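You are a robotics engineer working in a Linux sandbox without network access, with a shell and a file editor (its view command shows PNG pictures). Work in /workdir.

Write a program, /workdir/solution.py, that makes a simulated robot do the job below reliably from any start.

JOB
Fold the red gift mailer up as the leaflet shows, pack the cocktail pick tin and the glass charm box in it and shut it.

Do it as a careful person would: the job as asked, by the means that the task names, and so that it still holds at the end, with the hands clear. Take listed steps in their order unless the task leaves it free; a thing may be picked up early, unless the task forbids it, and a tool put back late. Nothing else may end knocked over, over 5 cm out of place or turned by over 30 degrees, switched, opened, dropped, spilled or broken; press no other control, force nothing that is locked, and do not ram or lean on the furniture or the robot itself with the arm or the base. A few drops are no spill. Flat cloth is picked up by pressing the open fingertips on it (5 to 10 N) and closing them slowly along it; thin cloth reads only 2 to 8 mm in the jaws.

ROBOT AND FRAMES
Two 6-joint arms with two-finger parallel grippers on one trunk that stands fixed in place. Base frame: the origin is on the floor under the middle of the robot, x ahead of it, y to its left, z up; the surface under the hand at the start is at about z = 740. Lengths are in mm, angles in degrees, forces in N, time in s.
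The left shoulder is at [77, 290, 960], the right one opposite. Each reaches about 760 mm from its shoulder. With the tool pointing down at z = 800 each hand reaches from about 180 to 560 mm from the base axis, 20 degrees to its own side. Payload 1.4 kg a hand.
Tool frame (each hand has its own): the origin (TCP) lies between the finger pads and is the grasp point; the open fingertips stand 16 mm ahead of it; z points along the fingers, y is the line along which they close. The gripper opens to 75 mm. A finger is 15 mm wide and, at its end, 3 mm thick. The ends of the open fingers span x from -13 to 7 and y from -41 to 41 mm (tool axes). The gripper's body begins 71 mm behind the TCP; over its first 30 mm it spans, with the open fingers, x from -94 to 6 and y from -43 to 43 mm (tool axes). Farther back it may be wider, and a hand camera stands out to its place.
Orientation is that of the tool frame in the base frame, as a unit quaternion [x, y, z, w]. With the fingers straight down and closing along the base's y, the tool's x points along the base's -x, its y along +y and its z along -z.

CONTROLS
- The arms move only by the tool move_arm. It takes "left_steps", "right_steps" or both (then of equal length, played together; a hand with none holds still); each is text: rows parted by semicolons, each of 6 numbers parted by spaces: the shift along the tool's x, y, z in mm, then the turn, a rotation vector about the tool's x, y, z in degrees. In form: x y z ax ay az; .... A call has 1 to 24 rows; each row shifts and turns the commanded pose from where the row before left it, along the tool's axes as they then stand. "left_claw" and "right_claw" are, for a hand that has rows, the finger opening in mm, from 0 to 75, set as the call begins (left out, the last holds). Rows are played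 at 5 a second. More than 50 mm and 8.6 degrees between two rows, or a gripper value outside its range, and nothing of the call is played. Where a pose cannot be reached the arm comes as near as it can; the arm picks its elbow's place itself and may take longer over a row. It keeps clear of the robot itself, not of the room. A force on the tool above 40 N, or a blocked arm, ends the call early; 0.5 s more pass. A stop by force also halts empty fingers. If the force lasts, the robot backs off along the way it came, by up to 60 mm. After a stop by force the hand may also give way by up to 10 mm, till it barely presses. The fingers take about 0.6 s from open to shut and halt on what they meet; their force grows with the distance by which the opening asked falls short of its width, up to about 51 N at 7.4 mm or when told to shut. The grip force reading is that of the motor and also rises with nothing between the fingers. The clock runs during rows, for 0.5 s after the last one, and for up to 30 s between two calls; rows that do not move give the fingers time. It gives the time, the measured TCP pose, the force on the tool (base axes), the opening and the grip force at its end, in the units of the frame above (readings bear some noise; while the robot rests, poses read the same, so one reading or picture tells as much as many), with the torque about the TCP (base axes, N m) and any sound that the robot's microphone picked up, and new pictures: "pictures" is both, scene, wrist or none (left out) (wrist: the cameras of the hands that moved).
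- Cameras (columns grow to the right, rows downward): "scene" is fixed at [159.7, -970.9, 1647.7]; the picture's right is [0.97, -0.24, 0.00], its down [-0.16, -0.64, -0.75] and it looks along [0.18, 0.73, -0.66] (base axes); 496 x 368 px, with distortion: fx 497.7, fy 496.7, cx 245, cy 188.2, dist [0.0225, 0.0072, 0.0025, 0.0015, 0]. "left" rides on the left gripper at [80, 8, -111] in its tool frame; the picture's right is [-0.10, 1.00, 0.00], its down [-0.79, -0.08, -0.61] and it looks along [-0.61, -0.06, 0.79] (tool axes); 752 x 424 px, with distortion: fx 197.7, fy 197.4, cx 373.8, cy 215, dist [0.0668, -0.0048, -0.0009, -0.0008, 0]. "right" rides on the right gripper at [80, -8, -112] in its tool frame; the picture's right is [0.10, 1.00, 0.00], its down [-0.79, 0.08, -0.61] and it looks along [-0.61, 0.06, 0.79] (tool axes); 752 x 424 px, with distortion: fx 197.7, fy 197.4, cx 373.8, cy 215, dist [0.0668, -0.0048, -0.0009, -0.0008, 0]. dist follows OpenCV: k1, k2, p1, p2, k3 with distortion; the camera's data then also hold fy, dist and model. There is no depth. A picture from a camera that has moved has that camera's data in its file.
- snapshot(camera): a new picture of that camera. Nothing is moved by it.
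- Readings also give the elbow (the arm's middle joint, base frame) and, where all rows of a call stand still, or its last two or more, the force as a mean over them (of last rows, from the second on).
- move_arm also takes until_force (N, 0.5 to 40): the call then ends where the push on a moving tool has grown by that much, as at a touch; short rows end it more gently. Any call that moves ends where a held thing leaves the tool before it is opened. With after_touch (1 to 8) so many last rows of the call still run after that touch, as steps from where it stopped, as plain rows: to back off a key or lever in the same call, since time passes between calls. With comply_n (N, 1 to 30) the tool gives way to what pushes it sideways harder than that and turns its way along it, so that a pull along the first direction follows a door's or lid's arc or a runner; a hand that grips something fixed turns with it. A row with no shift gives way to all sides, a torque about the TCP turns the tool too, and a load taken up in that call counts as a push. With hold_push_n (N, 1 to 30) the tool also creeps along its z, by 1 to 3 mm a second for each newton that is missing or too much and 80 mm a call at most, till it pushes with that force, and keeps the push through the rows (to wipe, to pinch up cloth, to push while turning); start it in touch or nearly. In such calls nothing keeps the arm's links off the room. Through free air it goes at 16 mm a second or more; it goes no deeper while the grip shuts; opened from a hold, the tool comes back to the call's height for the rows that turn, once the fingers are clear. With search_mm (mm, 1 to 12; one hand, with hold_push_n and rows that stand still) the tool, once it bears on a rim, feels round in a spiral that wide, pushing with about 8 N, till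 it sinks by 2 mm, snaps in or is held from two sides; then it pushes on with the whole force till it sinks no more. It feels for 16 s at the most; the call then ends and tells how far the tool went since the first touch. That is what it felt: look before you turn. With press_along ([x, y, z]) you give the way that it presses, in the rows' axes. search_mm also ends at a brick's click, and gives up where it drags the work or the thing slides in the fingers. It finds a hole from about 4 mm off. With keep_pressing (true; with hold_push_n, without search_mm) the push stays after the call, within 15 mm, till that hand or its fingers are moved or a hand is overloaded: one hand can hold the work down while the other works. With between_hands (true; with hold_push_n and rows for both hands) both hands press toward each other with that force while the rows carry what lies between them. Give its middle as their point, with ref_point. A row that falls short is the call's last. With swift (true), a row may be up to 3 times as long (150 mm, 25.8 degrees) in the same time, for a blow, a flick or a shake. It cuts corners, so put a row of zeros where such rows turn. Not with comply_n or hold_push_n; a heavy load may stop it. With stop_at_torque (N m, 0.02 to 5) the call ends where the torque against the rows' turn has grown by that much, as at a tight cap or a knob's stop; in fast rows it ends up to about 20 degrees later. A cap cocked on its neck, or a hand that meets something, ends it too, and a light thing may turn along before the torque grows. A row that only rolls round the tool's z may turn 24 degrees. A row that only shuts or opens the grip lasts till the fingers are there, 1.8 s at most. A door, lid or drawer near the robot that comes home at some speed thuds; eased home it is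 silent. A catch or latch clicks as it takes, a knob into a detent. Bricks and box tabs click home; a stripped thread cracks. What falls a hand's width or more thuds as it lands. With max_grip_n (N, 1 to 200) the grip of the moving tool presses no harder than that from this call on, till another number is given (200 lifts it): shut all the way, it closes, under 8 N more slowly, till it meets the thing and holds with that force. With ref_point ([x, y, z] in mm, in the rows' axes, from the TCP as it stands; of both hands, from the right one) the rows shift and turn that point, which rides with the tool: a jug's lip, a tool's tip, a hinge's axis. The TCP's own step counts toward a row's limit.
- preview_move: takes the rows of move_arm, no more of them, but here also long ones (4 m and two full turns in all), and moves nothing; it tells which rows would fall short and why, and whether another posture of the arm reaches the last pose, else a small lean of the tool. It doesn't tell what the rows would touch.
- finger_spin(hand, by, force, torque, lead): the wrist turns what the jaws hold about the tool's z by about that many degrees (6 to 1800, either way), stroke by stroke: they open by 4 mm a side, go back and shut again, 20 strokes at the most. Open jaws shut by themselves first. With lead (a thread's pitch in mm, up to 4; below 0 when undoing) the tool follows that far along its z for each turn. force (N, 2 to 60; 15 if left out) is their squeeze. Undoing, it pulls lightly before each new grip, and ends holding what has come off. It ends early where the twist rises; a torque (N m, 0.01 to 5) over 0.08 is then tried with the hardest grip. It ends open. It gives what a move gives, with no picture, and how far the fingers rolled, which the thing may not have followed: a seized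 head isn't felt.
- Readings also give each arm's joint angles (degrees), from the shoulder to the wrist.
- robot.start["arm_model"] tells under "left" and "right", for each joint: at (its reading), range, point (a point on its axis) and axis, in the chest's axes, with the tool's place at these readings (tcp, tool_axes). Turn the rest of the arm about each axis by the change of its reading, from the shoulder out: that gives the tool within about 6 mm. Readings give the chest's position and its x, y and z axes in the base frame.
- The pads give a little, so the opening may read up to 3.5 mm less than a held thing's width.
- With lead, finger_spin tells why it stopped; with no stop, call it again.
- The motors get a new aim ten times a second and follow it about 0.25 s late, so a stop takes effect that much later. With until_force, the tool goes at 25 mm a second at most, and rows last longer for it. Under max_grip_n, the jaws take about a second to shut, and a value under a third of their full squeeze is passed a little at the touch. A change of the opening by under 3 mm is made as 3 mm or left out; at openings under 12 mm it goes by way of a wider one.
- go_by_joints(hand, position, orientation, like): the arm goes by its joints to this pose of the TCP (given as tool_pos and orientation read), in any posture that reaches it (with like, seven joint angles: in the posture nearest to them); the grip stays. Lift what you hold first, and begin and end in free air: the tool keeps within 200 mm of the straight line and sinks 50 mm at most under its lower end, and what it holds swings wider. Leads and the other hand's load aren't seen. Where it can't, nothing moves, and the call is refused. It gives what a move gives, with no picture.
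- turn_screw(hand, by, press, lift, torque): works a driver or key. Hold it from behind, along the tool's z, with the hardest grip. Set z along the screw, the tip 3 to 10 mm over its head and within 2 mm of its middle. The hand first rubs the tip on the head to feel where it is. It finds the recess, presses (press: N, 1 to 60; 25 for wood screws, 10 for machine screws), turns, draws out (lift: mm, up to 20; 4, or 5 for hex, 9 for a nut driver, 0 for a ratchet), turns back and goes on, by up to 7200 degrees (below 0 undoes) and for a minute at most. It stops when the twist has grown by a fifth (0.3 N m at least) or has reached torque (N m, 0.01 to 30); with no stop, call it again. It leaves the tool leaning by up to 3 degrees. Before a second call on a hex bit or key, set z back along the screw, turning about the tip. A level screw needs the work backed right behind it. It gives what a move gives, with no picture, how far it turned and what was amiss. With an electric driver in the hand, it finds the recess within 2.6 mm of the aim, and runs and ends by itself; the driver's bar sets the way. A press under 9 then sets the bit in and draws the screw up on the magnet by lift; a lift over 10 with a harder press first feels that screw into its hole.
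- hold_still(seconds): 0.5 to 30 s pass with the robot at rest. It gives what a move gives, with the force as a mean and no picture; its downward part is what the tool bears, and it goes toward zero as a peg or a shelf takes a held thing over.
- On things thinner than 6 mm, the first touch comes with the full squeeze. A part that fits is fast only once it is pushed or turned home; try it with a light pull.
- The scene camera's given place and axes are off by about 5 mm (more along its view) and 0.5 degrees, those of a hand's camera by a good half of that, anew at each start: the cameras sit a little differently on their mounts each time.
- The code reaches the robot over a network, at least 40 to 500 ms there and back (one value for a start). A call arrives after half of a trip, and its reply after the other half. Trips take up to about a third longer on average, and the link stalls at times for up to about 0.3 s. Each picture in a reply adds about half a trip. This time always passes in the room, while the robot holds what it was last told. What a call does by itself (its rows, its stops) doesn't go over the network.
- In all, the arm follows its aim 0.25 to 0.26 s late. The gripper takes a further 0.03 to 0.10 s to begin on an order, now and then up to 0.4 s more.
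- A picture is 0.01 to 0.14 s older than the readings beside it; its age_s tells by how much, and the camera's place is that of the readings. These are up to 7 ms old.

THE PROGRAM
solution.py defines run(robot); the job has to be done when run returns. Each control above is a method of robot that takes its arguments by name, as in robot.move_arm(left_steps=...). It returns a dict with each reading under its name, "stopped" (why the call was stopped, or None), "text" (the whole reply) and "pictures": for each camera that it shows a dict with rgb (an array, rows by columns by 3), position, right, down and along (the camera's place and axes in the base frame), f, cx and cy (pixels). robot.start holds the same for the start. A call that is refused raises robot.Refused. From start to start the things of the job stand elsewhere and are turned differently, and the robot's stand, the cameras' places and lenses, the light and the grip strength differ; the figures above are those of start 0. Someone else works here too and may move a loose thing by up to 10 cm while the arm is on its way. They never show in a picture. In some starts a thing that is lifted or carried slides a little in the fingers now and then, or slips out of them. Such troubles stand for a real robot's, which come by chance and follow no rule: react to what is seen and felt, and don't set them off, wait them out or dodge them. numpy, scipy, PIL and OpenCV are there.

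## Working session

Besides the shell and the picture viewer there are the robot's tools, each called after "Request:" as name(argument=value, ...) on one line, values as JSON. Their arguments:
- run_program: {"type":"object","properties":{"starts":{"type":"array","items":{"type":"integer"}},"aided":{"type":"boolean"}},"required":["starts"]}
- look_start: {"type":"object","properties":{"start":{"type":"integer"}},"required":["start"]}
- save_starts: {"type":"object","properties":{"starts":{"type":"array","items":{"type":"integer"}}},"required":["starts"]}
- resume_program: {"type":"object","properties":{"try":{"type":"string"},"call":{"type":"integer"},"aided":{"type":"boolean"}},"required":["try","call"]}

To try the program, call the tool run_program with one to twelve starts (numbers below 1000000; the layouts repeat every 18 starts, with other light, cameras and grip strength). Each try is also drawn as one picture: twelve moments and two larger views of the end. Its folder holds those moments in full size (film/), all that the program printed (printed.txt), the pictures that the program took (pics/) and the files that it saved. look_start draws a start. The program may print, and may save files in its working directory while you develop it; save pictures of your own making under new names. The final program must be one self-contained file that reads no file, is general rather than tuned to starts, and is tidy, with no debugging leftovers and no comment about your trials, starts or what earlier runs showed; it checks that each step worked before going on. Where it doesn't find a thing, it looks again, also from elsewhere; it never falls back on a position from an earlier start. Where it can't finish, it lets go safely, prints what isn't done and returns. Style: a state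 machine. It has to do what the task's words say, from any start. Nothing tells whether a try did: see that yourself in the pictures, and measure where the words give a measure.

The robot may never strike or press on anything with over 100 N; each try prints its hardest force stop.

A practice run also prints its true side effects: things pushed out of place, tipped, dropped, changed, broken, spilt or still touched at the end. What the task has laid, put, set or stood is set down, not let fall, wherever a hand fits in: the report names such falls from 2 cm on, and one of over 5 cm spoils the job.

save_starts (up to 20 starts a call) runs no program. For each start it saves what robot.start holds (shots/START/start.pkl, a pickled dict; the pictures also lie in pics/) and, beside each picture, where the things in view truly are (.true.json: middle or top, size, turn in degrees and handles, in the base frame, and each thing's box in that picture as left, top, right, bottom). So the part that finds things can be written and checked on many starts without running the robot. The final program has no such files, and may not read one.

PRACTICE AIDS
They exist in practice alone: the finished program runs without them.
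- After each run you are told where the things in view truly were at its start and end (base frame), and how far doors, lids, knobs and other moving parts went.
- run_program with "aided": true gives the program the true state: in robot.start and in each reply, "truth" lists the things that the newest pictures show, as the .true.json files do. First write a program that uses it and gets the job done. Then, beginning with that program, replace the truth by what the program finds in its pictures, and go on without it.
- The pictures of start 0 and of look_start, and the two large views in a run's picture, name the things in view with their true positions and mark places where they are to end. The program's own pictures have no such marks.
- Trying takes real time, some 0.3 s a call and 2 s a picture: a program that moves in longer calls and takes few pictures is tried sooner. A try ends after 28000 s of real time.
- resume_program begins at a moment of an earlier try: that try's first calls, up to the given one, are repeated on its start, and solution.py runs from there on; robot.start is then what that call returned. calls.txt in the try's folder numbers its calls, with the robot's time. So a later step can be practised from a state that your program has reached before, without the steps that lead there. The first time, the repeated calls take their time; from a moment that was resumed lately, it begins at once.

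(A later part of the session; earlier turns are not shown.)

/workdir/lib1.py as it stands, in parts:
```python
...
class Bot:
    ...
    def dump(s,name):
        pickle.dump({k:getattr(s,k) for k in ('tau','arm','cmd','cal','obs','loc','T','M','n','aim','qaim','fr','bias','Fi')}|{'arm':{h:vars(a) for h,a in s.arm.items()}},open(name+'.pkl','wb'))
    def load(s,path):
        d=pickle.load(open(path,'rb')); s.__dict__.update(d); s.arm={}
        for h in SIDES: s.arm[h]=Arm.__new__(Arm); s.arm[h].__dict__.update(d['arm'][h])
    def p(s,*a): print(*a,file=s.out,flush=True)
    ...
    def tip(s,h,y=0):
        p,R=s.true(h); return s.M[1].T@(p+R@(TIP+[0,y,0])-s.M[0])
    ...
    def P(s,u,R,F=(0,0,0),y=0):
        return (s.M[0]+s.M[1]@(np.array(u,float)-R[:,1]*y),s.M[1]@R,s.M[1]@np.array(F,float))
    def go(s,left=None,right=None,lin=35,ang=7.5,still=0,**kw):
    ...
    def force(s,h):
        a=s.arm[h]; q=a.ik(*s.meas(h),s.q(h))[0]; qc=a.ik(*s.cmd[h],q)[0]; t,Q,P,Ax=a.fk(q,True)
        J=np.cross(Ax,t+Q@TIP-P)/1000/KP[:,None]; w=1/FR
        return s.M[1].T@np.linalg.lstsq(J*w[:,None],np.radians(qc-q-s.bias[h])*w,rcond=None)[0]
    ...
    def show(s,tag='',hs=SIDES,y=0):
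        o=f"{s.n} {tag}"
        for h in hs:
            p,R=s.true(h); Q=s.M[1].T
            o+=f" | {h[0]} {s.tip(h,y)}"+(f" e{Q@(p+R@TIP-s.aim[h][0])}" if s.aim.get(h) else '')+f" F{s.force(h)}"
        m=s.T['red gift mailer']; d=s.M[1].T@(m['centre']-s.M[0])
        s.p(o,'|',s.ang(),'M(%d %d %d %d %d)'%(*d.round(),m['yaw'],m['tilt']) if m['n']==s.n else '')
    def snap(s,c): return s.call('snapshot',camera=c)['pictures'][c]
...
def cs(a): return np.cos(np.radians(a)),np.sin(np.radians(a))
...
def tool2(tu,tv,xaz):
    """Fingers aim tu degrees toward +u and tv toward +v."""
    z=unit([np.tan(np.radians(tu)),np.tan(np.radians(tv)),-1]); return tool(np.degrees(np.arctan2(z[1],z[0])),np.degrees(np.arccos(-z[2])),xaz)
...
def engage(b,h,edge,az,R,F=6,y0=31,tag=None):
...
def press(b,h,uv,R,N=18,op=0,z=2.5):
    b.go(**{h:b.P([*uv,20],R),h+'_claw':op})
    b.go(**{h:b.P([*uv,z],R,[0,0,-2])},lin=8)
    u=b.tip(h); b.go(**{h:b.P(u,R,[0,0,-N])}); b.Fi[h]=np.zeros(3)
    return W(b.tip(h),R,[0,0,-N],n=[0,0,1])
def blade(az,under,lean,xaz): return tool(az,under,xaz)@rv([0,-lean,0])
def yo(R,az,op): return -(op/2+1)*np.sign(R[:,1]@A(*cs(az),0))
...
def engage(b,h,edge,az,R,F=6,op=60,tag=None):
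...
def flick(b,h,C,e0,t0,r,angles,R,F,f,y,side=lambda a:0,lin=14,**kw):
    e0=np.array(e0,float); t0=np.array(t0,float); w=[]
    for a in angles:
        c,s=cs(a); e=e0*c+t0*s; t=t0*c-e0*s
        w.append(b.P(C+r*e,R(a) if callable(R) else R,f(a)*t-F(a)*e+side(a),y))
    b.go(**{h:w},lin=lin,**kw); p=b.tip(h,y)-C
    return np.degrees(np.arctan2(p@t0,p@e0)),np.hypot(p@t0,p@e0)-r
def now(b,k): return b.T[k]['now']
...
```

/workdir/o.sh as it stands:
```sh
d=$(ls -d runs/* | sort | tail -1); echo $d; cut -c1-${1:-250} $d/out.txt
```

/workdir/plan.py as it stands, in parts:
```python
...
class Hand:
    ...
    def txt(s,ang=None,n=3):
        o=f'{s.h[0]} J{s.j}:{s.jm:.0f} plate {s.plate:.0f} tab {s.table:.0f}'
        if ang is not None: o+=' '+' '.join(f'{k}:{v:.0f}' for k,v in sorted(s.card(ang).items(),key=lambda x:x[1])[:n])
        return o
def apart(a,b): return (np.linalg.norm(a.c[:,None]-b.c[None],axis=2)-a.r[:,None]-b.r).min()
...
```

```bash
cd /workdir && cat model.py plan.py e16.py e18.py e19.py mont.py crop.py
```

```text
# panels: name -> (parent, hinge point, hinge axis, outline) in the flat blank's frame
def _panels():
    P={'base':(None,None,None,[(-93.3,-56.5),(93.3,-56.5),(93.3,56.5),(-93.3,56.5)]),
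       'fw':('base',(0,-56.5),(-1,0),[(-90,-56.5),(-90,-119.5),(-10,-119.5),(-8.7,-114.5),(-5,-110.8),(0,-109.5),(5,-110.8),(8.7,-114.5),(10,-119.5),(90,-119.5),(90,-56.5)]),
       'bw':('base',(0,56.5),(1,0),[(-90,56.5),(90,56.5),(90,119.5),(-90,119.5)]),
       'l':('bw',(0,119.5),(1,0),[(-82.3,119.5),(82.3,119.5),(82.3,229),(-82.3,229)]),
       'tf':('l',(0,229),(1,0),[(-77,229),(77,229),(77,262),(74,273),(66,280),(55,283),(-55,283),(-66,280),(-74,273),(-77,262)])}
    ear=[(90,59),(141,59),(141,101),(116,115),(90,117)]
    for k,s in (('l',-1),('r',1)):
        m=lambda pts,t=1: [(s*u,t*v) for u,v in pts][::s*t]
        P[k+'fe']=('fw',(s*90,0),(0,-s),m(ear,-1)); P[k+'be']=('bw',(s*90,0),(0,-s),m(ear))
        P[k+'ow']=('base',(s*93.3,0),(0,-s),m([(93.3,-56.5),(156.3,-56.5),(156.3,56.5),(93.3,56.5)]))
        P[k+'wt']=(k+'ow',(s*156.3,0),(0,-s),m([(156.3,-53),(163.1,-53),(163.1,53),(156.3,53)]))
        P[k+'iw']=(k+'wt',(s*163.1,0),(0,-s),m([(163.1,-52.5),(223,-50),(223,50),(163.1,52.5)]))
        P[k+'lw']=('l',(s*82.3,0),(0,-s),m([(82.3,119.5),(100,125.5),(118,141),(134.5,166),(134.5,201),(82.3,219)]))
    return P
PANELS=_panels()
def placed(ang):
    T={}
    for k,(par,p,ax,_) in PANELS.items():
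        if par is None: T[k]=(np.eye(3),np.zeros(3)); continue
        R,t=T[par]; Q=rv(A(*ax,0)*ang.get(k,0)); c=A(*p,1.25); T[k]=(R@Q,t+R@(c-Q@c))
    return T
def outline(T,k,z=1.25):
    R,t=T[k]; o=np.array(PANELS[k][3],float); return np.c_[o,np.full(len(o),z)]@R.T+t
exec(open('lib1.py').read()); exec(open('model.py').read())
_st=pickle.load(open('shots/10/start.pkl','rb')); ARM={h:Arm(_st['arm_model'][h],A(0,0,960)) for h in SIDES}
CX=np.load('colx.npy')
def seg(a,b,n): a,b=np.array(a,float),np.array(b,float); return [a+(b-a)*t for t in np.linspace(0,1,n)]
def parts(x):
    F=seg([x[0],1.5,14,2.5],[x[1],x[2],-58,4],7)+seg([-6,1.5,14,2.5],[x[3],x[4],-30,4],4)+seg([x[3],x[4],-30,4],[x[5],x[2],x[6],5],5)[1:]+seg([x[1],x[2],-58,4],[x[5],x[2],x[6],5],5)[1:-1]
    T=[]
    for yy in (-x[7],0,x[7]): T+=seg([x[8],yy,x[9],x[10]],[x[11],yy,x[9],x[10]],4)
    T+=seg([-44,0,-110,x[12]],[-44,0,-150,x[12]],3)+seg([10,0,x[13],x[14]],[60,0,x[15],x[14]],3)
    for yy in (-x[16],x[16]): T+=[[x[17],yy+8,x[18],x[19]],[x[20],yy+8,x[21],x[19]]]
    return np.array(F),np.array(T)
FC,TC=parts(CX)
# visual shape, for clearance to the card and the table
FV=np.array(seg([3,1.5,13,2],[3,23,-58,3],9)+seg([-5,1.5,13,2],[-40,13,-28,3],6)+seg([-40,13,-28,3],[-90,23,-56,3],6)[1:]+seg([3,23,-58,3],[-90,23,-58,3],6)[1:-1]+seg([3,2,0,2],[3,2,-58,2],7)+seg([-15,2,0,2],[-42,2,-30,2],4)[1:]+seg([-42,2,-30,2],[-90,2,-58,2],5)[1:])
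TV=np.array([p for yy in (-35,0,35) for p in seg([-86,yy,-80,9],[-2,yy,-80,9],5)]+seg([-44,0,-110,31],[-44,0,-150,31],3)+seg([10,0,-105,9],[60,0,-122,9],4)+[[x,y+8,z,11] for y in(-11,11) for x,z in ((72,-120),(90,-108),(85,-134),(100,-124))])
class Hand:
    def __init__(s,h,u,R,op=0,y=0,F=(0,0,0),X=385,yaw=-90,Y=0):
        Q=rv([0,0,yaw]); o=A(X,Y,740); a=ARM[h]; Rw=Q@R; tip=o+Q@(np.array(u,float)-R[:,1]*y); s.h=h
        q,s.e=a.ik(tip-Rw@TIP,Rw,a.at); t,Rr,P,Ax=a.fk(q,True); qc=q+np.degrees(np.cross(Ax,tip-P)@(Q@np.array(F,float))/1000/KP)-a.sag(q)
        s.q=qc; s.jm=a.margin(qc).min() if s.e<.5 else -50; s.j=a.margin(qc).argmin()+1; sg=1 if h=='left' else -1
        def sph(q,Fp,Tp):
            p,R,P,Ax=a.fk(q,True); L=CX[22:30]; loc=np.vstack([Tp[:,:3]*[1,sg,1]]+[(Fp[:,:3]+[0,op/2,0])*[1,k,1] for k in (1,-1)])
            w=p+R@A(-44,0,-166.4); d=unit(P[4]-w); ex=[w,w+d*L[5],(w+d*L[5]+P[3])/2,P[3]]+[P[3]+(P[2]-P[3])*t for t in (.15,.3,.5)]
            return np.vstack([loc@R.T+p,ex]),np.r_[Tp[:,3],Fp[:,3],Fp[:,3],L[0],L[1],L[2],L[4]+2,L[3],L[3],L[3]]
        s.c,s.r=sph(qc,FC,TC); c,s.rv=sph(q,FV,TV); s.cv=(c-o)@Q; s.u=np.array(u,float)
        dx=s.c[:,0]-CX[30]; dz=np.maximum(CX[31]-s.c[:,2],s.c[:,2]-875)
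        s.plate=(np.hypot(np.maximum(dx,0),np.maximum(dz,0))+np.minimum(np.maximum(dx,dz),0)-s.r).min()
        far=np.linalg.norm(s.cv-s.u,axis=1)>30; s.table=(s.cv[:,2]-s.rv)[far].min()
    def card(s,ang,skip=14):
        T=placed(ang); far=np.linalg.norm(s.cv-s.u,axis=1)>skip; c,r=s.cv[far],s.rv[far]; out={}
        for k,(R,t) in T.items():
            l=(c-t)@R; o=np.array(PANELS[k][3],float); a=o; e=np.roll(o,-1,0)-o; w=l[:,None,:2]-a
            tt=np.clip((w*e).sum(2)/(e*e).sum(1),0,1); d=np.linalg.norm(w-tt[...,None]*e,axis=2).min(1)
            cr=((w[...,1]>0)!=(w[...,1]-e[:,1]>0))&(w[...,0]<e[:,0]*w[...,1]/np.where(e[:,1]==0,1e-9,e[:,1])); d[cr.sum(1)%2==1]=0
            out[k]=(np.hypot(d,l[:,2]-1.25)-1.25-r).min()
        return out
    def txt(s,ang=None,n=3):
        o=f'{s.h[0]} J{s.j}:{s.jm:.0f} plate {s.plate:.0f} tab {s.table:.0f}'
        if ang is not None: o+=' '+' '.join(f'{k}:{v:.0f}' for k,v in sorted(s.card(ang).items(),key=lambda x:x[1])[:n])
        return o
def apart(a,b): return (np.linalg.norm(a.c[:,None]-b.c[None],axis=2)-a.r[:,None]-b.r).min()
def both(a,b,ang=None): print(f'apart {apart(a,b):.0f} |',a.txt(ang),'|',b.txt(ang))
def tool2(tu,tv,xaz):
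    """Fingers aim tu degrees toward +u and tv toward +v."""
    z=unit([np.tan(np.radians(tu)),np.tan(np.radians(tv)),-1]); return tool(np.degrees(np.arctan2(z[1],z[0])),np.degrees(np.arccos(-z[2])),xaz)
def blade(az,under,lean,xaz): return tool(az,under,xaz)@rv([0,-lean,0])
def yo(R,az,op): return -(op/2+1)*np.sign(R[:,1]@A(*cs(az),0))
@guard
def run(b):
    b.load('/workdir/runs/031_start10/s1.pkl'); b.snap('scene')
    sg=-1; h,g=HAND[sg],HAND[-sg]; az=270-19*sg; R=blade(az,10,20,90-109*sg); d=A(*cs(az),0); y=yo(R,az,60)
    b.go(**{h:[b.P([sg*125,215,120],R,y=y),b.P([sg*108,232,40],R,y=y),b.P([sg*106,228,9],R,y=y)]}); b.show('behind',y=y)
    f=fold(b,h,A(sg*104,56.5,-10),(0,1,0),Z,156,(8,14,20,26,32,40,48,56,64,72,80),R,1.5,y,f=1.5,tag='bw',give=(.5,0))
    b.snap(h)
    f=fold(b,h,A(sg*104,56.5,-10),(0,1,0),Z,156,(72,64,56,48,40,30),R,0,y,f=f,tag='bw',give=(.5,0))
@guard
def run(b):
    b.load('/workdir/runs/033_start10/s0.pkl'); b.snap('scene')
    sg=1; h,g=HAND[sg],HAND[-sg]; R=tool2(-45,0,-20); y=0; RH=blade(0,0,35,180)
    b.go(left=b.P([-198,10,30],RH),right=[b.P([190,60,90],R),b.P([170,212,75],R),b.P([96,212,68],R)],left_claw=50,right_claw=0,pictures='scene')
    H=press(b,g,(-198,10),RH,N=25,op=50,z=6); b.show('hold')
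    f=fold(b,h,A(94,62,-18),(0,1,0),Z,156,(38,50,62,75,90),R,lambda a:np.interp(a,[50,80],[2,0]),y,(g,H),f=.5,tag='bw',give=(.5,0))
    f=fold(b,h,A(94,60,0),(0,1,0),Z,136,(102,114,125),R,0,y,(g,H),f=f,tag='bw',give=(.5,0))
    for u,r in ((80,120),(65,100),(55,80)):
        f=fold(b,h,A(u,60,2),(0,1,0),Z,r,(125,),R,1,y,(g,H),f=f*1.15,tag='slide',give=(0,0))
    f=fold(b,h,A(55,58,4),(0,1,0),Z,78,(132,140,146,150),R,0,y,(g,H),f=f,tag='bw',give=(.5,0),cap=12)
    b.snap('scene')
    f=fold(b,h,A(55,60,4),(0,1,0),Z,78,(135,120,105),R,0,y,(g,H),f=1,tag='bw',give=(.5,0))
    b.go(right=[b.P(A(75,85,85),R),b.P(A(170,85,130),R)],pictures='wrist'); b.show('rest')
@guard
def run(b):
    b.load('/workdir/runs/034_start10/s1.pkl'); b.snap('scene')
    sg=1; h,g=HAND[sg],HAND[-sg]; R=tool2(-45,0,-20); y=0; b.p('bw',bwang(b))
    for fm,T in ((5,15),(5,30),(10,30),(18,5),(18,30)):
        b.go(right=[b.P(A(140,100,125),R),b.P(A(94,95,125),R),b.P(A(94,45,135),R),b.P(A(80,0,105),R),b.P(A(55,14,64),R,[0,-1,-1])],lin=15)
        b.go(right=b.P(A(55,4,57),R,A(0,-.64,-.77)*fm),lin=5); b.p('press',fm,b.tip(h),'bw %.1f'%bwang(b),b.ang(),b.mp())
        b.call('hold_still',seconds=T); b.p('held',T,b.tip(h),'bw %.1f'%bwang(b),b.ang(),b.mp())
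        b.go(right=[b.P(A(55,14,66),R),b.P(A(70,45,85),R),b.P(A(75,85,85),R),b.P(A(170,85,130),R)],lin=20); b.p('rest %.1f'%bwang(b),b.ang())
        b.call('hold_still',seconds=10); b.p('rest %.1f'%bwang(b),b.ang())
import sys,cv2,numpy as np,glob
def mont(ims,cols=2,w=752,out='v/a.png',labels=None):
    L=[]
    for i,im in enumerate(ims):
        if isinstance(im,str): lab=im.split('/')[-1]; im=cv2.imread(im)
        else: lab=labels[i] if labels else ''
        im=cv2.resize(im,(w,int(im.shape[0]*w/im.shape[1])),interpolation=cv2.INTER_CUBIC if w>im.shape[1] else cv2.INTER_AREA)
        cv2.putText(im,lab,(4,14),0,0.5,(0,255,255),1); L.append(im)
    rows=[]
    for i in range(0,len(L),cols):
        r=L[i:i+cols]; H=max(x.shape[0] for x in r)
        r=[np.pad(x,((0,H-x.shape[0]),(0,0),(0,0))) for x in r]+[np.zeros((H,w,3),np.uint8)]*(cols-len(r))
        rows.append(np.hstack(r))
    cv2.imwrite(out,np.vstack(rows))
if __name__=='__main__':
    d=sys.argv[1]; cols=int(sys.argv[2]); w=int(sys.argv[3])
    if d=='last': d=sorted(glob.glob('runs/*'))[-1]
    fs=[]
    for a in sys.argv[4:]: fs+=sorted(glob.glob(f'{d}/pics/{a}*.png') or glob.glob(f'{d}/{a}*.png'))
    mont(fs,cols,w)
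import sys,glob,cv2
from mont import mont
d=sorted(glob.glob('runs/*'))[-1]; x0,y0,x1,y1=map(int,sys.argv[2].split(','))
f=sorted(glob.glob(f'{d}/pics/*{sys.argv[1]}*.png'))[-int(sys.argv[3]):]
mont([cv2.convertScaleAbs(cv2.imread(a)[y0:y1,x0:x1],alpha=1.5) for a in f],int(sys.argv[4]),int(sys.argv[5]),labels=[a.split('/')[-1] for a in f])
```

View /workdir/start0/pics/000_scene.png

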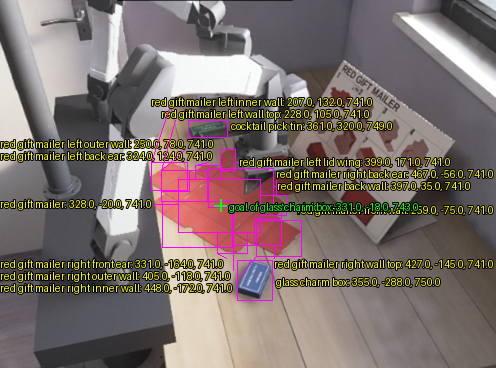

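```bash
cd /workdir && ls v runs | head -100; cat shots/0/pics/*scene*.true.json | python3 -c "
import json,sys
d=json.load(sys.stdin)
for t in (d if isinstance(d,list) else d.get('things',d)): print(t)
"; python3 -c "
import pickle
for i,l in enumerate(pickle.load(open('lay.pkl','rb'))): print(i,l)"
```

```text
runs:
002_start3
003_start10
003_start13
003_start2
004_start10
005_start10
006_start10
007_start10
008_start10
009_start10
010_start10
011_start10
012_start10
013_start10
014_start10
015_start10
016_start10
017_start10
018_start10
019_start10
020_start10
021_start10
022_start10
023_start10
024_start10
025_start10
026_start10
027_start10
028_start10
029_start10
030_start10
031_start10
032_start10
033_start10
034_start10
035_start10

v:
a.png
s0.png
scenes0.png
scenes1.png
{'name': 'red gift mailer', 'centre': [328.0, -20.0, 741.0], 'size': [186.0, 113.0, 3.0], 'yaw': -52.0, 'tilt': 0, 'foot_top_z': [740.0, 743.0], 'box': [178, 179, 260, 232]}
{'name': 'cocktail pick tin', 'centre': [361.0, 320.0, 749.0], 'size': [115.0, 42.0, 18.0], 'yaw': -172.0, 'tilt': 0, 'foot_top_z': [740.0, 758.0], 'box': [188, 120, 227, 137]}
{'name': 'red gift mailer inside', 'top': [331.0, -18.0, 743.0], 'size': [142.0, 86.0], 'yaw': -52.0}
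{'name': 'glass charm box', 'centre': [355.0, -288.0, 750.0], 'size': [85.0, 52.0, 20.0], 'yaw': -124.0, 'tilt': 0, 'foot_top_z': [740.0, 760.0], 'box': [237, 260, 272, 300]}
{'name': 'red gift mailer left back ear', 'centre': [324.0, 124.0, 741.0], 'handles': [[309.0, 136.0, 741.0]], 'moves': 'turns', 'axis': [0.78, 0.62, 0.0], 'pivot': [341.0, 105.0, 741.0], 'now': 0.0, 'shut_open': [90.0, 0.0], 'box': [195, 165, 221, 179]}
{'name': 'red gift mailer right front ear', 'centre': [331.0, -164.0, 741.0], 'handles': [[346.0, -177.0, 741.0]], 'moves': 'turns', 'axis': [-0.78, -0.62, 0.0], 'pivot': [314.0, -146.0, 741.0], 'now': -0.0, 'shut_open': [90.0, 0.0], 'box': [217, 232, 247, 253]}
{'name': 'red gift mailer right outer wall', 'centre': [405.0, -118.0, 741.0], 'moves': 'turns', 'axis': [-0.78, -0.62, 0.0], 'pivot': [386.0, -93.0, 741.0], 'now': -0.0, 'shut_open': [90.0, 0.0], 'box': [233, 208, 281, 245]}
{'name': 'red gift mailer right wall top', 'centre': [427.0, -145.0, 741.0], 'moves': 'turns', 'axis': [-0.78, -0.62, 0.0], 'pivot': [425.0, -143.0, 741.0], 'now': 0.0, 'shut_open': [90.0, 0.0], 'box': [254, 219, 281, 245]}
{'name': 'red gift mailer left outer wall', 'centre': [250.0, 78.0, 741.0], 'moves': 'turns', 'axis': [0.78, 0.62, 0.0], 'pivot': [270.0, 53.0, 741.0], 'now': -0.0, 'shut_open': [90.0, 0.0], 'box': [161, 170, 207, 201]}
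{'name': 'red gift mailer left wall top', 'centre': [228.0, 105.0, 741.0], 'moves': 'turns', 'axis': [0.78, 0.62, 0.0], 'pivot': [231.0, 102.0, 741.0], 'now': 0.0, 'shut_open': [90.0, 0.0], 'box': [161, 170, 189, 191]}
{'name': 'red gift mailer right inner wall', 'centre': [448.0, -172.0, 741.0], 'handles': [[463.0, -191.0, 741.0]], 'moves': 'turns', 'axis': [-0.78, -0.62, 0.0], 'pivot': [429.0, -148.0, 741.0], 'now': 0.0, 'shut_open': [90.0, 0.0], 'box': [256, 220, 301, 256]}
{'name': 'red gift mailer left lid wing', 'centre': [399.0, 171.0, 741.0], 'handles': [[394.0, 196.0, 741.0]], 'moves': 'turns', 'axis': [0.78, 0.62, 0.0], 'pivot': [412.0, 151.0, 741.0], 'now': 0.0, 'shut_open': [90.0, 0.0], 'box': [220, 149, 235, 170]}
{'name': 'red gift mailer left inner wall', 'centre': [207.0, 132.0, 741.0], 'handles': [[193.0, 150.0, 741.0]], 'moves': 'turns', 'axis': [0.78, 0.62, 0.0], 'pivot': [226.0, 108.0, 741.0], 'now': 0.0, 'shut_open': [90.0, 0.0], 'box': [151, 162, 187, 190]}
{'name': 'red gift mailer back wall', 'centre': [397.0, 35.0, 741.0], 'moves': 'turns', 'axis': [0.62, -0.78, 0.0], 'pivot': [372.0, 15.0, 741.0], 'now': -0.0, 'shut_open': [90.0, 0.0], 'box': [208, 168, 273, 207]}
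{'name': 'red gift mailer front wall', 'centre': [259.0, -75.0, 741.0], 'moves': 'turns', 'axis': [-0.62, 0.78, 0.0], 'pivot': [284.0, -55.0, 741.0], 'now': 0.0, 'shut_open': [90.0, 0.0], 'box': [162, 201, 232, 247]}
{'name': 'red gift mailer right back ear', 'centre': [467.0, -56.0, 741.0], 'handles': [[476.0, -74.0, 741.0]], 'moves': 'turns', 'axis': [-0.78, -0.62, 0.0], 'pivot': [453.0, -36.0, 741.0], 'now': 0.0, 'shut_open': [90.0, 0.0], 'box': [260, 195, 286, 215]}
0 (328.0, -20.0, -52.0, (361.0, 320.0, -172.0), (355.0, -288.0, -124.0))
1 (310.0, 40.0, -70.0, (410.0, 389.0, 1.0), (392.0, -275.0, -96.0))
2 (342.0, 15.0, -93.0, (411.0, 360.0, 155.0), (402.0, -323.0, 70.0))
3 (371.0, 92.0, -125.0, (424.0, 456.0, -92.0), (438.0, -262.0, -17.0))
4 (353.0, -81.0, -123.0, (463.0, 204.0, -164.0), (432.0, -363.0, 69.0))
5 (307.0, 21.0, -86.0, (403.0, 249.0, 23.0), (314.0, -351.0, -1.0))
6 (286.0, -88.0, -60.0, (405.0, 275.0, -53.0), (350.0, -388.0, -126.0))
7 (379.0, 107.0, -51.0, (495.0, 467.0, 14.0), (486.0, -268.0, -95.0))
8 (391.0, 191.0, -121.0, (486.0, 500.0, -88.0), (456.0, -222.0, 85.0))
9 (267.0, 127.0, -71.0, (376.0, 374.0, -24.0), (388.0, -214.0, -150.0))
10 (364.0, 6.0, -83.0, (413.0, 258.0, -40.0), (423.0, -311.0, -116.0))
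11 (343.0, 128.0, -99.0, (380.0, 416.0, -87.0), (363.0, -256.0, -132.0))
12 (269.0, -42.0, -63.0, (361.0, 263.0, 87.0), (351.0, -399.0, 68.0))
13 (347.0, -16.0, -71.0, (508.0, 275.0, 148.0), (484.0, -308.0, 47.0))
14 (326.0, -2.0, -113.0, (409.0, 259.0, 137.0), (404.0, -378.0, -154.0))
15 (293.0, 103.0, -89.0, (357.0, 416.0, -106.0), (399.0, -287.0, 176.0))
16 (373.0, -68.0, -86.0, (479.0, 395.0, -172.0), (507.0, -287.0, -13.0))
17 (268.0, 10.0, -76.0, (365.0, 291.0, 25.0), (370.0, -314.0, -113.0))
```

```bash
cd /workdir && cat > e20.py <<'E'
@guard
def run(b):
    b.load('/workdir/runs/033_start10/s0.pkl'); b.snap('scene')
    RH=tool2(30,0,270); R=blade(90,10,8,0); h='right'; op=56; y=yo(R,90,op)
    b.go(left=b.P([-40,5,40],RH),right=[b.P([100,-100,60],R,y=y),b.P([45,-132,40],R,y=y)],left_claw=0,right_claw=op)
    H=press(b,'left',(-25,12),RH,N=28); b.show('hold')
    y,E=engage(b,h,(45,-119.5),90,R,F=8,op=op,tag='eng')
    C=A(45,-56.5,E[2]); r=C[1]-E[1]
    an=flick(b,h,C,(0,-1,0),Z,r,(3,8,15,25,35,45),R,lambda a:np.interp(a,[0,25,45],[8,7,4]),lambda a:np.interp(a,[0,15,45],[1.5,3,3]),y,pictures='both')
    b.p('flick',an); b.show('after',y=y)
    b.go(right=[b.P([45,-112,30],R,y=y),b.P([45,-135,12],R,y=y)],pictures='scene'); b.show('rest',y=y)
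E
cat lib1.py e20.py > solution.py
```

```text
(no output)
```

Request:
resume_program(try="runs/033_start10", call=68, aided=true)

```text
start 10: the program ran to its end; ended at 128 s after 13 calls; force stops 0; side effects: gift box is still touched; picture: runs/036_start10/film.png
truly, at the start (base frame, mm): red gift mailer middle [364.0, 6.0, 741.0], turned -83.0 degrees; cocktail pick tin middle [413.0, 258.0, 749.0], turned -40.0 degrees; red gift mailer inside top [368.0, 6.0, 743.0], turned -83.0 degrees; glass charm box middle [423.0, -311.0, 750.0], turned -116.0 degrees; red gift mailer left wall top middle [344.0, 165.0, 741.0], turned to 0.0 degrees (shut 90.0, open 0.0); red gift mailer left inner wall middle [340.0, 199.0, 741.0], turned to 0.0 degrees (shut 90.0, open 0.0); red gift mailer right front ear middle [293.0, -119.0, 741.0], turned to -0.0 degrees (shut 90.0, open 0.0); red gift mailer left outer wall middle [349.0, 130.0, 741.0], turned to -0.0 degrees (shut 90.0, open 0.0); red gift mailer right outer wall middle [380.0, -118.0, 741.0], turned to -0.0 degrees (shut 90.0, open 0.0); red gift mailer right wall top middle [384.0, -153.0, 741.0], turned to 0.0 degrees (shut 90.0, open 0.0); red gift mailer right inner wall middle [389.0, -187.0, 741.0], turned to 0.0 degrees (shut 90.0, open 0.0); red gift mailer left back ear middle [436.0, 131.0, 741.0], turned to 0.0 degrees (shut 90.0, open 0.0); red gift mailer left front ear middle [264.0, 109.0, 741.0], turned to -0.0 degrees (shut 90.0, open 0.0); red gift mailer front wall middle [277.0, -5.0, 741.0], turned to 0.0 degrees (shut 90.0, open 0.0); red gift mailer right back ear middle [465.0, -97.0, 741.0], turned to 0.0 degrees (shut 90.0, open 0.0); red gift mailer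 left lid wing middle [525.0, 132.0, 741.0], turned to 0.0 degrees (shut 90.0, open 0.0)
truly, at the end (base frame, mm): red gift mailer middle [352.0, 0.0, 741.0], turned -89.0 degrees; cocktail pick tin middle [413.0, 258.0, 749.0], turned -40.0 degrees; red gift mailer inside top [356.0, 0.0, 743.0], turned -89.0 degrees; glass charm box middle [423.0, -311.0, 750.0], turned -116.0 degrees; red gift mailer front wall middle [265.0, -2.0, 742.0], turned to 0.0 degrees (shut 90.0, open 0.0); red gift mailer right front ear middle [267.0, -117.0, 742.0], turned to 0.0 degrees (shut 90.0, open 0.0); red gift mailer back wall middle [437.0, 1.0, 757.0], turned to 28.9 degrees (shut 90.0, open 0.0); red gift mailer left outer wall middle [351.0, 125.0, 742.0], turned to 0.0 degrees (shut 90.0, open 0.0); red gift mailer left back ear middle [434.0, 116.0, 756.0], turned to 0.0 degrees (shut 90.0, open 0.0); red gift mailer left wall top middle [350.0, 159.0, 742.0], turned to 0.2 degrees (shut 90.0, open 0.0); red gift mailer left front ear middle [264.0, 113.0, 742.0], turned to 0.0 degrees (shut 90.0, open 0.0); red gift mailer right outer wall middle [354.0, -125.0, 742.0], turned to 0.0 degrees (shut 90.0, open 0.0); red gift mailer right wall top middle [355.0, -160.0, 742.0], turned to 0.2 degrees (shut 90.0, open 0.0); red gift mailer lid middle [510.0, 2.0, 802.0], turned to 3.8 degrees (shut 90.0, open 0.0); red gift mailer left inner wall middle [350.0, 194.0, 742.0], turned to 0.0 degrees (shut 90.0, open 0.0); red gift mailer right back ear middle [437.0, -114.0, 756.0], turned to 0.0 degrees (shut 90.0, open 0.0)
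truly, parts that move: red gift mailer left wall top turns from 90 (shut) to 0 (open) degrees: 0 at the start, 0 to 0.2 on the way, 0.2 at the end; red gift mailer left inner wall turns from 90 (shut) to 0 (open) degrees: 0 at the start, 0 to 0 on the way, 0 at the end; red gift mailer right front ear turns from 90 (shut) to 0 (open) degrees: -0 at the start, -0 to -0 on the way, 0 at the end; red gift mailer left outer wall turns from 90 (shut) to 0 (open) degrees: -0 at the start, -0 to -0 on the way, 0 at the end; red gift mailer right outer wall turns from 90 (shut) to 0 (open) degrees: -0 at the start, -0 to -0 on the way, 0 at the end; red gift mailer right wall top turns from 90 (shut) to 0 (open) degrees: 0 at the start, 0 to 0.2 on the way, 0.2 at the end; red gift mailer right inner wall turns from 90 (shut) to 0 (open) degrees: 0 at the start, 0 to 0 on the way, -0 at the end; red gift mailer left back ear turns from 90 (shut) to 0 (open) degrees: 0 at the start, 0 to 0 on the way, 0 at the end
```

```bash
cd /workdir && sh o.sh; python3 mont.py last 2 700 ''; ls $(ls -d runs/* | sort | tail -1)/pics
```

```text
runs/036_start10
73 hold | l [-28.4  10.5   1.4] e[-1.7  0.8 -2.2] F[  0.2  -0.4 -28.7] | r [  42.2 -102.8   42.2] e[-2.8  0.7 -2.9] F[-0.2  0.2  0.5] | bw=28 l=3 M(1 1 1 -90 0)
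79 eng (-15.6 4.7) (-0.9 4.6) (-0.8 4.7) M(1 1 1 y1 t0)
flick (np.float64(70.32216406774829), np.float64(-9.106311370630934))
80 after | l [-53.8  10.7 -13.1] e[-1.9  1.  -2.6] F[  0.   -0.4 -28.4] | r [ 37.6 -74.9  56.2] e[-6.9 26.1  9. ] F[ 0.3 -0.5  2.4] | bw=28 l=3 M(0 1 1 -89 0)
81 rest | l [-53.8  10.7 -13.1] e[-1.9  1.  -2.6] F[  0.   -0.4 -28.4] | r [  47.3 -134.7   11. ] e[ 2.2  0.3 -0.8] F[-0.3  0.4 -2.6] | bw=28 l=3 M(0 1 1 -89 0)
095_scene.json
095_scene.png
108_right.json
108_right.png
108_scene.json
108_scene.png
109_scene.json
109_scene.png
```

View /workdir/v/a.png

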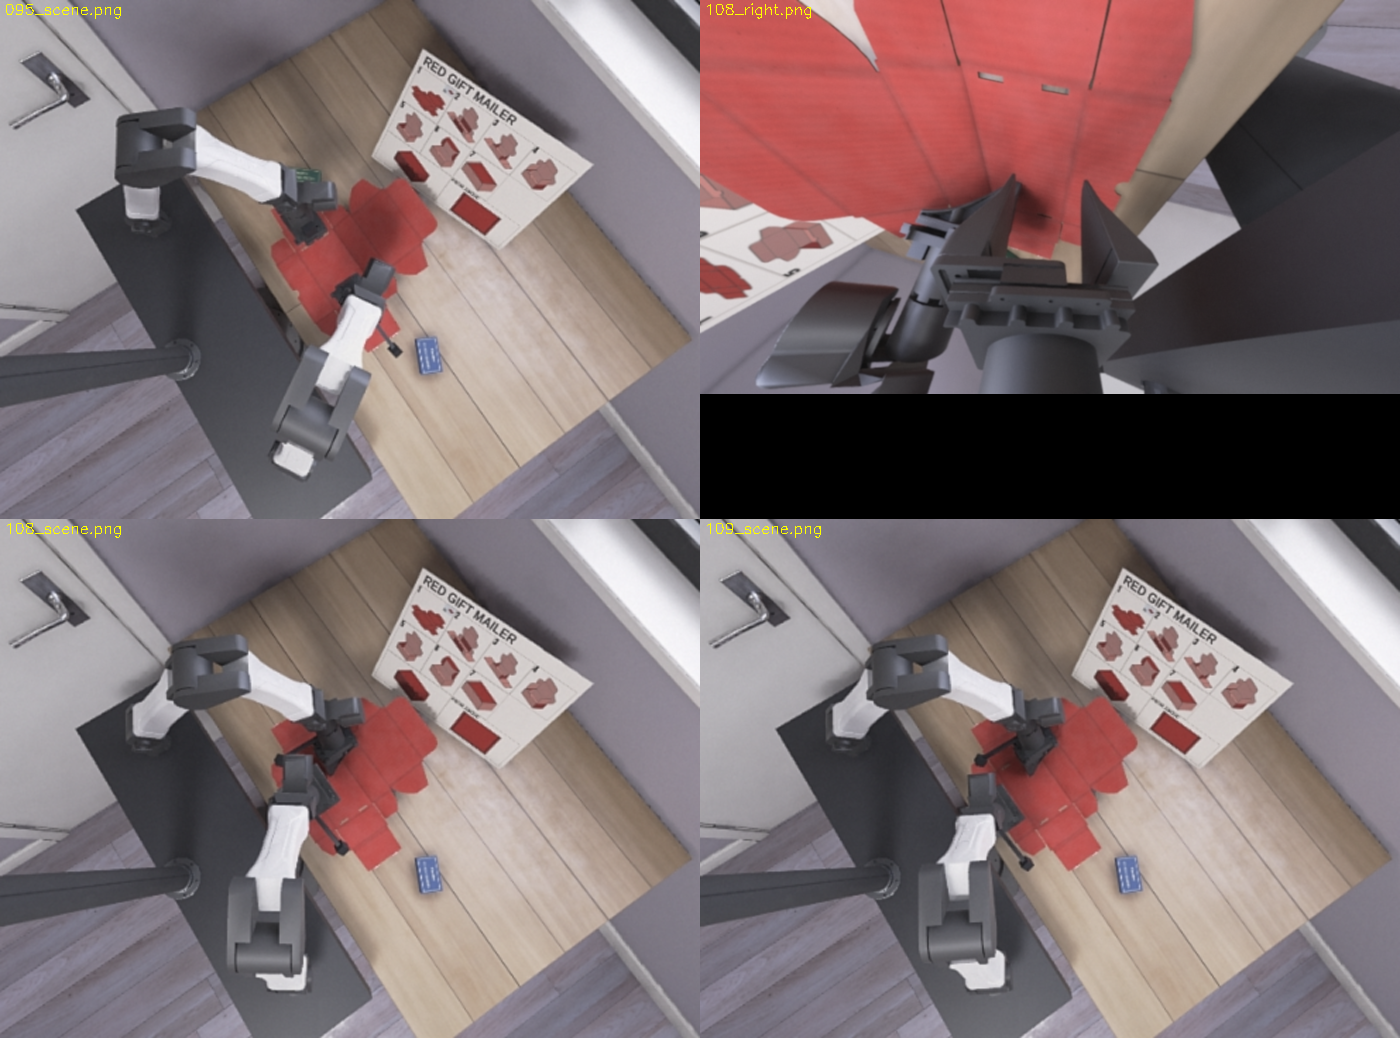

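```bash
cd /workdir && cat > e20.py <<'E'
@guard
def run(b):
    b.load('/workdir/runs/033_start10/s0.pkl'); b.snap('scene')
    RH=tool2(30,0,270); h='right'; op=56
    R=blade(90,10,8,0); y=yo(R,90,op)
    b.go(left=b.P([-40,5,40],RH),right=[b.P([100,-100,60],R,y=y),b.P([45,-132,40],R,y=y)],left_claw=0,right_claw=op)
    H=press(b,'left',(-25,12),RH,N=28); b.show('hold'); b.dump('s0'); b.p('calls',b.n)
    for under,lean,F in ((10,8,8),(10,8,14),(10,0,14),(3,8,14)):
        R=blade(90,under,lean,0)
        y,E=engage(b,h,(45,-119.5),90,R,F=F,op=op,tag='eng')
        b.snap('right')
        C=A(45,-56.5,E[2]); r=C[1]-E[1]
        for a,f in ((0,1),(2,2),(5,3),(10,3),(20,3),(30,3)):
            an=flick(b,h,C,(0,-1,0),Z,r,(a,),R,lambda a:F,lambda a:f,y)
            b.p(a,f,'%.1f %.1f'%an,b.tip(h,y),b.force(h),'fw',now(b,'front wall'),b.mp())
            if an[0]>now(b,'front wall')+8: break
        b.go(right=[b.P([45,-122,30],R,y=y),b.P([45,-135,22],R,y=y)]); b.show('rest',y=y)
        if now(b,'front wall')>2: break
E
cat lib1.py e20.py > solution.py
```

```text
(no output)
```

Request:
resume_program(try="runs/033_start10", call=68, aided=true)

```text
start 10: the program ran to its end; ended at 175 s after 48 calls; force stops 0; side effects: gift box is still touched; picture: runs/037_start10/film.png
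truly, at the start (base frame, mm): red gift mailer middle [364.0, 6.0, 741.0], turned -83.0 degrees; cocktail pick tin middle [413.0, 258.0, 749.0], turned -40.0 degrees; red gift mailer inside top [368.0, 6.0, 743.0], turned -83.0 degrees; glass charm box middle [423.0, -311.0, 750.0], turned -116.0 degrees; red gift mailer left wall top middle [344.0, 165.0, 741.0], turned to 0.0 degrees (shut 90.0, open 0.0); red gift mailer left inner wall middle [340.0, 199.0, 741.0], turned to 0.0 degrees (shut 90.0, open 0.0); red gift mailer right front ear middle [293.0, -119.0, 741.0], turned to -0.0 degrees (shut 90.0, open 0.0); red gift mailer left outer wall middle [349.0, 130.0, 741.0], turned to -0.0 degrees (shut 90.0, open 0.0); red gift mailer right outer wall middle [380.0, -118.0, 741.0], turned to -0.0 degrees (shut 90.0, open 0.0); red gift mailer right wall top middle [384.0, -153.0, 741.0], turned to 0.0 degrees (shut 90.0, open 0.0); red gift mailer right inner wall middle [389.0, -187.0, 741.0], turned to 0.0 degrees (shut 90.0, open 0.0); red gift mailer left back ear middle [436.0, 131.0, 741.0], turned to 0.0 degrees (shut 90.0, open 0.0); red gift mailer left front ear middle [264.0, 109.0, 741.0], turned to -0.0 degrees (shut 90.0, open 0.0); red gift mailer front wall middle [277.0, -5.0, 741.0], turned to 0.0 degrees (shut 90.0, open 0.0); red gift mailer right back ear middle [465.0, -97.0, 741.0], turned to 0.0 degrees (shut 90.0, open 0.0); red gift mailer left lid wing middle [525.0, 132.0, 741.0], turned to 0.0 degrees (shut 90.0, open 0.0)
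truly, at the end (base frame, mm): red gift mailer middle [379.0, 9.0, 741.0], turned -78.0 degrees; cocktail pick tin middle [413.0, 258.0, 749.0], turned -40.0 degrees; red gift mailer inside top [383.0, 10.0, 743.0], turned -78.0 degrees; glass charm box middle [423.0, -311.0, 750.0], turned -116.0 degrees; red gift mailer front wall middle [293.0, -8.0, 742.0], turned to 0.0 degrees (shut 90.0, open 0.0); red gift mailer back wall middle [461.0, 26.0, 757.0], turned to 28.5 degrees (shut 90.0, open 0.0); red gift mailer left outer wall middle [354.0, 132.0, 742.0], turned to 0.1 degrees (shut 90.0, open 0.0); red gift mailer right front ear middle [317.0, -120.0, 742.0], turned to 0.1 degrees (shut 90.0, open 0.0); red gift mailer left back ear middle [437.0, 139.0, 756.0], turned to 0.0 degrees (shut 90.0, open 0.0); red gift mailer left front ear middle [271.0, 105.0, 742.0], turned to 0.1 degrees (shut 90.0, open 0.0); red gift mailer left wall top middle [347.0, 166.0, 742.0], turned to 0.2 degrees (shut 90.0, open 0.0); red gift mailer left inner wall middle [340.0, 200.0, 742.0], turned to 0.0 degrees (shut 90.0, open 0.0); red gift mailer lid middle [534.0, 41.0, 801.0], turned to 3.7 degrees (shut 90.0, open 0.0); red gift mailer right outer wall middle [404.0, -113.0, 742.0], turned to 0.1 degrees (shut 90.0, open 0.0); red gift mailer right back ear middle [483.0, -87.0, 756.0], turned to 0.0 degrees (shut 90.0, open 0.0); red gift mailer left lid wing middle [512.0, 144.0, 803.0], turned to 4.5 degrees (shut 90.0, open 0.0)
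truly, parts that move: red gift mailer left wall top turns from 90 (shut) to 0 (open) degrees: 0 at the start, 0 to 0.2 on the way, 0.2 at the end; red gift mailer left inner wall turns from 90 (shut) to 0 (open) degrees: 0 at the start, 0 to 0 on the way, 0 at the end; red gift mailer right front ear turns from 90 (shut) to 0 (open) degrees: -0 at the start, -0 to 0.1 on the way, 0.1 at the end; red gift mailer left outer wall turns from 90 (shut) to 0 (open) degrees: -0 at the start, -0 to 0.1 on the way, 0.1 at the end; red gift mailer right outer wall turns from 90 (shut) to 0 (open) degrees: -0 at the start, -0 to 0.2 on the way, 0.1 at the end; red gift mailer right wall top turns from 90 (shut) to 0 (open) degrees: 0 at the start, 0 to 0.2 on the way, 0.2 at the end; red gift mailer right inner wall turns from 90 (shut) to 0 (open) degrees: 0 at the start, 0 to 0 on the way, -0 at the end; red gift mailer left back ear turns from 90 (shut) to 0 (open) degrees: 0 at the start, 0 to 0 on the way, 0 at the end
```

```bash
cd /workdir && sh o.sh; python3 crop.py right 300,150,520,330 4 2 600
```

```text
runs/037_start10
73 hold | l [-27.8   7.9   2.8] e[-0.7  0.8 -0.9] F[  0.2  -0.2 -28.7] | r [  42.2 -102.8   42.2] e[-2.8  0.7 -2.9] F[-0.2  0.2  0.5] | bw=28 l=3 M(0 1 1 -90 0)
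calls 73
79 eng (-14.9 4.6) (-1.0 4.6) (-0.9 4.8) M(0 1 1 y0 t0)
0 1 0.2 0.2 [  51.4 -120.6    4.8] [-1.   8.7 -0.9] fw 0.0 M(0 1 1 y1 t0)
2 2 2.0 0.1 [  51.5 -120.5    6.9] [-0.9  8.   3.2] fw 1.6 M(0 1 1 y1 t0)
5 3 7.0 0.1 [  51.9 -120.1   12.4] [-1.1  8.1  4.2] fw 6.7 M(0 1 1 y1 t0)
10 3 10.6 0.0 [  51.9 -119.3   16.3] [-0.8  7.8  4.5] fw 10.3 M(0 1 1 y1 t0)
20 3 64.0 -23.2 [ 32.8 -74.4  41.1] [0.1 1.5 1.6] fw 0.2 M(0 2 1 y1 t0)
86 rest | l [-53.4   8.6 -11.5] e[-1.   1.3 -1. ] F[  0.2  -0.3 -28.5] | r [  45.2 -133.4   24. ] e[0.3 1.5 2.3] F[-0.3  0.1 -1. ] | bw=28 llw=4 l=3 M(0 2 1 -89 0)
93 eng (-14.0 4.8) (17.7 6.4) (68.2 20.3) M(-5 16 1 y7 t0)
0 1 157.8 113.8 [19.4 44.1 45.8] [-0.3  2.6 -3.5] fw 0.0 M(-5 16 1 y7 t0)
96 rest | l [-60.4  17.2 -12.4] e[-7.6  9.9 -2.7] F[  1.6  -0.8 -28.7] | r [  43.4 -134.8   24.2] e[-1.4  0.1  2.3] F[-0.6  1.3 -3.5] | bw=28 llw=4 l=3 M(-5 16 1 -83 0)
103 eng (-14.9 3.8) (22.9 5.5) (56.5 12.8) M(-8 23 1 y9 t0)
0 1 160.1 79.7 [27.1 24.5 33.1] [-0.1  0.5 -1.3] fw 0.0 M(-8 23 1 y9 t0)
106 rest | l [-63.9  20.8 -13.3] e[-10.9  13.5  -4. ] F[  2.3  -1.1 -28.9] | r [  47.2 -132.4   21.8] e[2.4 2.6 0.2] F[-0.5 -0.5  0.6] | bw=28 llw=4 l=3 M(-8 23 1 -81 0)
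113 eng (-13.1 4.3) (23.9 3.9) (25.3 3.9) M(-8 24 1 y10 t0)
0 1 153.9 21.6 [19.5 -3.2 30.4] [ 0.5  1.4 -0.1] fw 0.0 M(-9 28 1 y12 t0)
116 rest | l [-65.9  24.2 -13.4] e[-12.8  16.8  -4.3] F[  2.7  -1.3 -29. ] | r [  46.4 -132.6   22. ] e[1.5 2.4 0.3] F[-0.5 -0.4  0.4] | bw=28 llw=4 l=3 M(-9 28 1 -78 0)
```

```bash
cd /workdir && cat > t9.py <<'E'
exec(open('plan.py').read())
for X in (380,410):
  print('X',X)
  for hn,RH,uh in (('b35',blade(90,0,35,180),(-5,5)),('b35u10',blade(90,10,35,180),(-5,5)),('b35x200',blade(90,0,35,200),(-5,5)),('t30',tool2(35,10,250),(-5,0))):
    H=Hand('left',A(*uh,2.5),RH,0,0,(0,-8,-28),X=X)
    print(hn,H.txt(dict(bw=84,l=5,fw=0)))
    for under,lean,op in ((10,20,40),(20,25,40)):
      R=blade(90,under,lean,0); y=yo(R,90,op); o=''
      for a,r,u in ((0,63,30),(35,63,30),(60,55,45),(90,50,50),(140,48,55)):
        c,s=cs(a); P=Hand('right',A(u,-56.5-r*c,2+r*s),R,op,y,(0,6,3),X=X)
        o+=f' | {a}: ap{apart(H,P):.0f} '+P.txt(dict(bw=84,l=5,fw=a),1)
      print('   ',under,lean,op,o)
E
python3 t9.py
```

```text
X 380
b35 l J4:59 plate 77 tab 23 tf:-29 l:-4 base:9
    10 20 40  | 0: ap2 r J3:46 plate 85 tab 9 fw:7 | 35: ap4 r J3:49 plate 101 tab 45 fw:12 | 60: ap23 r J3:52 plate 129 tab 57 fw:4 | 90: ap20 r J3:56 plate 158 tab 59 fw:0 | 140: ap29 r J3:62 plate 193 tab 40 fw:10
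    20 25 40  | 0: ap15 r J3:34 plate 60 tab 16 fw:11 | 35: ap18 r J3:38 plate 83 tab 52 fw:11 | 60: ap38 r J3:40 plate 111 tab 64 fw:3 | 90: ap33 r J3:44 plate 140 tab 66 fw:2 | 140: ap34 r J3:49 plate 156 tab 47 fw:10
b35u10 l J3:50 plate 49 tab 21 tf:7 base:9 l:20
    10 20 40  | 0: ap14 r J3:46 plate 85 tab 9 fw:7 | 35: ap14 r J3:49 plate 101 tab 45 fw:12 | 60: ap23 r J3:52 plate 129 tab 57 fw:4 | 90: ap31 r J3:56 plate 158 tab 59 fw:0 | 140: ap47 r J3:62 plate 193 tab 40 fw:10
    20 25 40  | 0: ap23 r J3:34 plate 60 tab 16 fw:11 | 35: ap28 r J3:38 plate 83 tab 52 fw:11 | 60: ap34 r J3:40 plate 111 tab 64 fw:3 | 90: ap37 r J3:44 plate 140 tab 66 fw:2 | 140: ap48 r J3:49 plate 156 tab 47 fw:10
b35x200 l J3:52 plate 53 tab 23 tf:0 base:9 l:11
    10 20 40  | 0: ap9 r J3:46 plate 85 tab 9 fw:7 | 35: ap9 r J3:49 plate 101 tab 45 fw:12 | 60: ap19 r J3:52 plate 129 tab 57 fw:4 | 90: ap26 r J3:56 plate 158 tab 59 fw:0 | 140: ap39 r J3:62 plate 193 tab 40 fw:10
    20 25 40  | 0: ap18 r J3:34 plate 60 tab 16 fw:11 | 35: ap26 r J3:38 plate 83 tab 52 fw:11 | 60: ap32 r J3:40 plate 111 tab 64 fw:3 | 90: ap32 r J3:44 plate 140 tab 66 fw:2 | 140: ap41 r J3:49 plate 156 tab 47 fw:10
t30 l J3:56 plate 19 tab 19 tf:-31 l:-10 bw:-2
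    10 20 40  | 0: ap26 r J3:46 plate 85 tab 9 fw:7 | 35: ap32 r J3:49 plate 101 tab 45 fw:12 | 60: ap49 r J3:52 plate 129 tab 57 fw:4 | 90: ap46 r J3:56 plate 158 tab 59 fw:0 | 140: ap53 r J3:62 plate 193 tab 40 fw:10
    20 25 40  | 0: ap39 r J3:34 plate 60 tab 16 fw:11 | 35: ap46 r J3:38 plate 83 tab 52 fw:11 | 60: ap65 r J3:40 plate 111 tab 64 fw:3 | 90: ap58 r J3:44 plate 140 tab 66 fw:2 | 140: ap58 r J3:49 plate 156 tab 47 fw:10
X 410
b35 l J4:54 plate 105 tab 23 tf:-31 l:-5 base:9
    10 20 40  | 0: ap-3 r J3:51 plate 117 tab 9 fw:7 | 35: ap6 r J3:55 plate 132 tab 45 fw:12 | 60: ap24 r J3:58 plate 160 tab 57 fw:4 | 90: ap18 r J3:63 plate 188 tab 59 fw:0 | 140: ap26 r J6:62 plate 218 tab 40 fw:10
    20 25 40  | 0: ap11 r J3:39 plate 87 tab 16 fw:11 | 35: ap21 r J3:42 plate 114 tab 52 fw:11 | 60: ap41 r J3:45 plate 142 tab 64 fw:3 | 90: ap31 r J3:49 plate 167 tab 66 fw:2 | 140: ap31 r J3:55 plate 177 tab 47 fw:10
b35u10 l J3:57 plate 75 tab 21 tf:4 base:9 l:18
    10 20 40  | 0: ap8 r J3:51 plate 117 tab 9 fw:7 | 35: ap11 r J3:55 plate 132 tab 45 fw:12 | 60: ap20 r J3:58 plate 160 tab 57 fw:4 | 90: ap31 r J3:63 plate 188 tab 59 fw:0 | 140: ap52 r J6:62 plate 218 tab 40 fw:10
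    20 25 40  | 0: ap20 r J3:39 plate 87 tab 16 fw:11 | 35: ap27 r J3:42 plate 114 tab 52 fw:11 | 60: ap31 r J3:45 plate 142 tab 64 fw:3 | 90: ap35 r J3:49 plate 167 tab 66 fw:2 | 140: ap52 r J3:55 plate 177 tab 47 fw:10
b35x200 l J3:59 plate 78 tab 23 tf:-2 base:9 l:11
    10 20 40  | 0: ap5 r J3:51 plate 117 tab 9 fw:7 | 35: ap10 r J3:55 plate 132 tab 45 fw:12 | 60: ap17 r J3:58 plate 160 tab 57 fw:4 | 90: ap25 r J3:63 plate 188 tab 59 fw:0 | 140: ap43 r J6:62 plate 218 tab 40 fw:10
    20 25 40  | 0: ap15 r J3:39 plate 87 tab 16 fw:11 | 35: ap26 r J3:42 plate 114 tab 52 fw:11 | 60: ap29 r J3:45 plate 142 tab 64 fw:3 | 90: ap31 r J3:49 plate 167 tab 66 fw:2 | 140: ap45 r J3:55 plate 177 tab 47 fw:10
t30 l J4:64 plate 47 tab 19 tf:-30 l:-11 bw:-2
    10 20 40  | 0: ap23 r J3:51 plate 117 tab 9 fw:7 | 35: ap34 r J3:55 plate 132 tab 45 fw:12 | 60: ap47 r J3:58 plate 160 tab 57 fw:4 | 90: ap46 r J3:63 plate 188 tab 59 fw:0 | 140: ap51 r J6:62 plate 218 tab 40 fw:10
    20 25 40  | 0: ap37 r J3:39 plate 87 tab 16 fw:11 | 35: ap49 r J3:42 plate 114 tab 52 fw:11 | 60: ap63 r J3:45 plate 142 tab 64 fw:3 | 90: ap57 r J3:49 plate 167 tab 66 fw:2 | 140: ap57 r J3:55 plate 177 tab 47 fw:10
```

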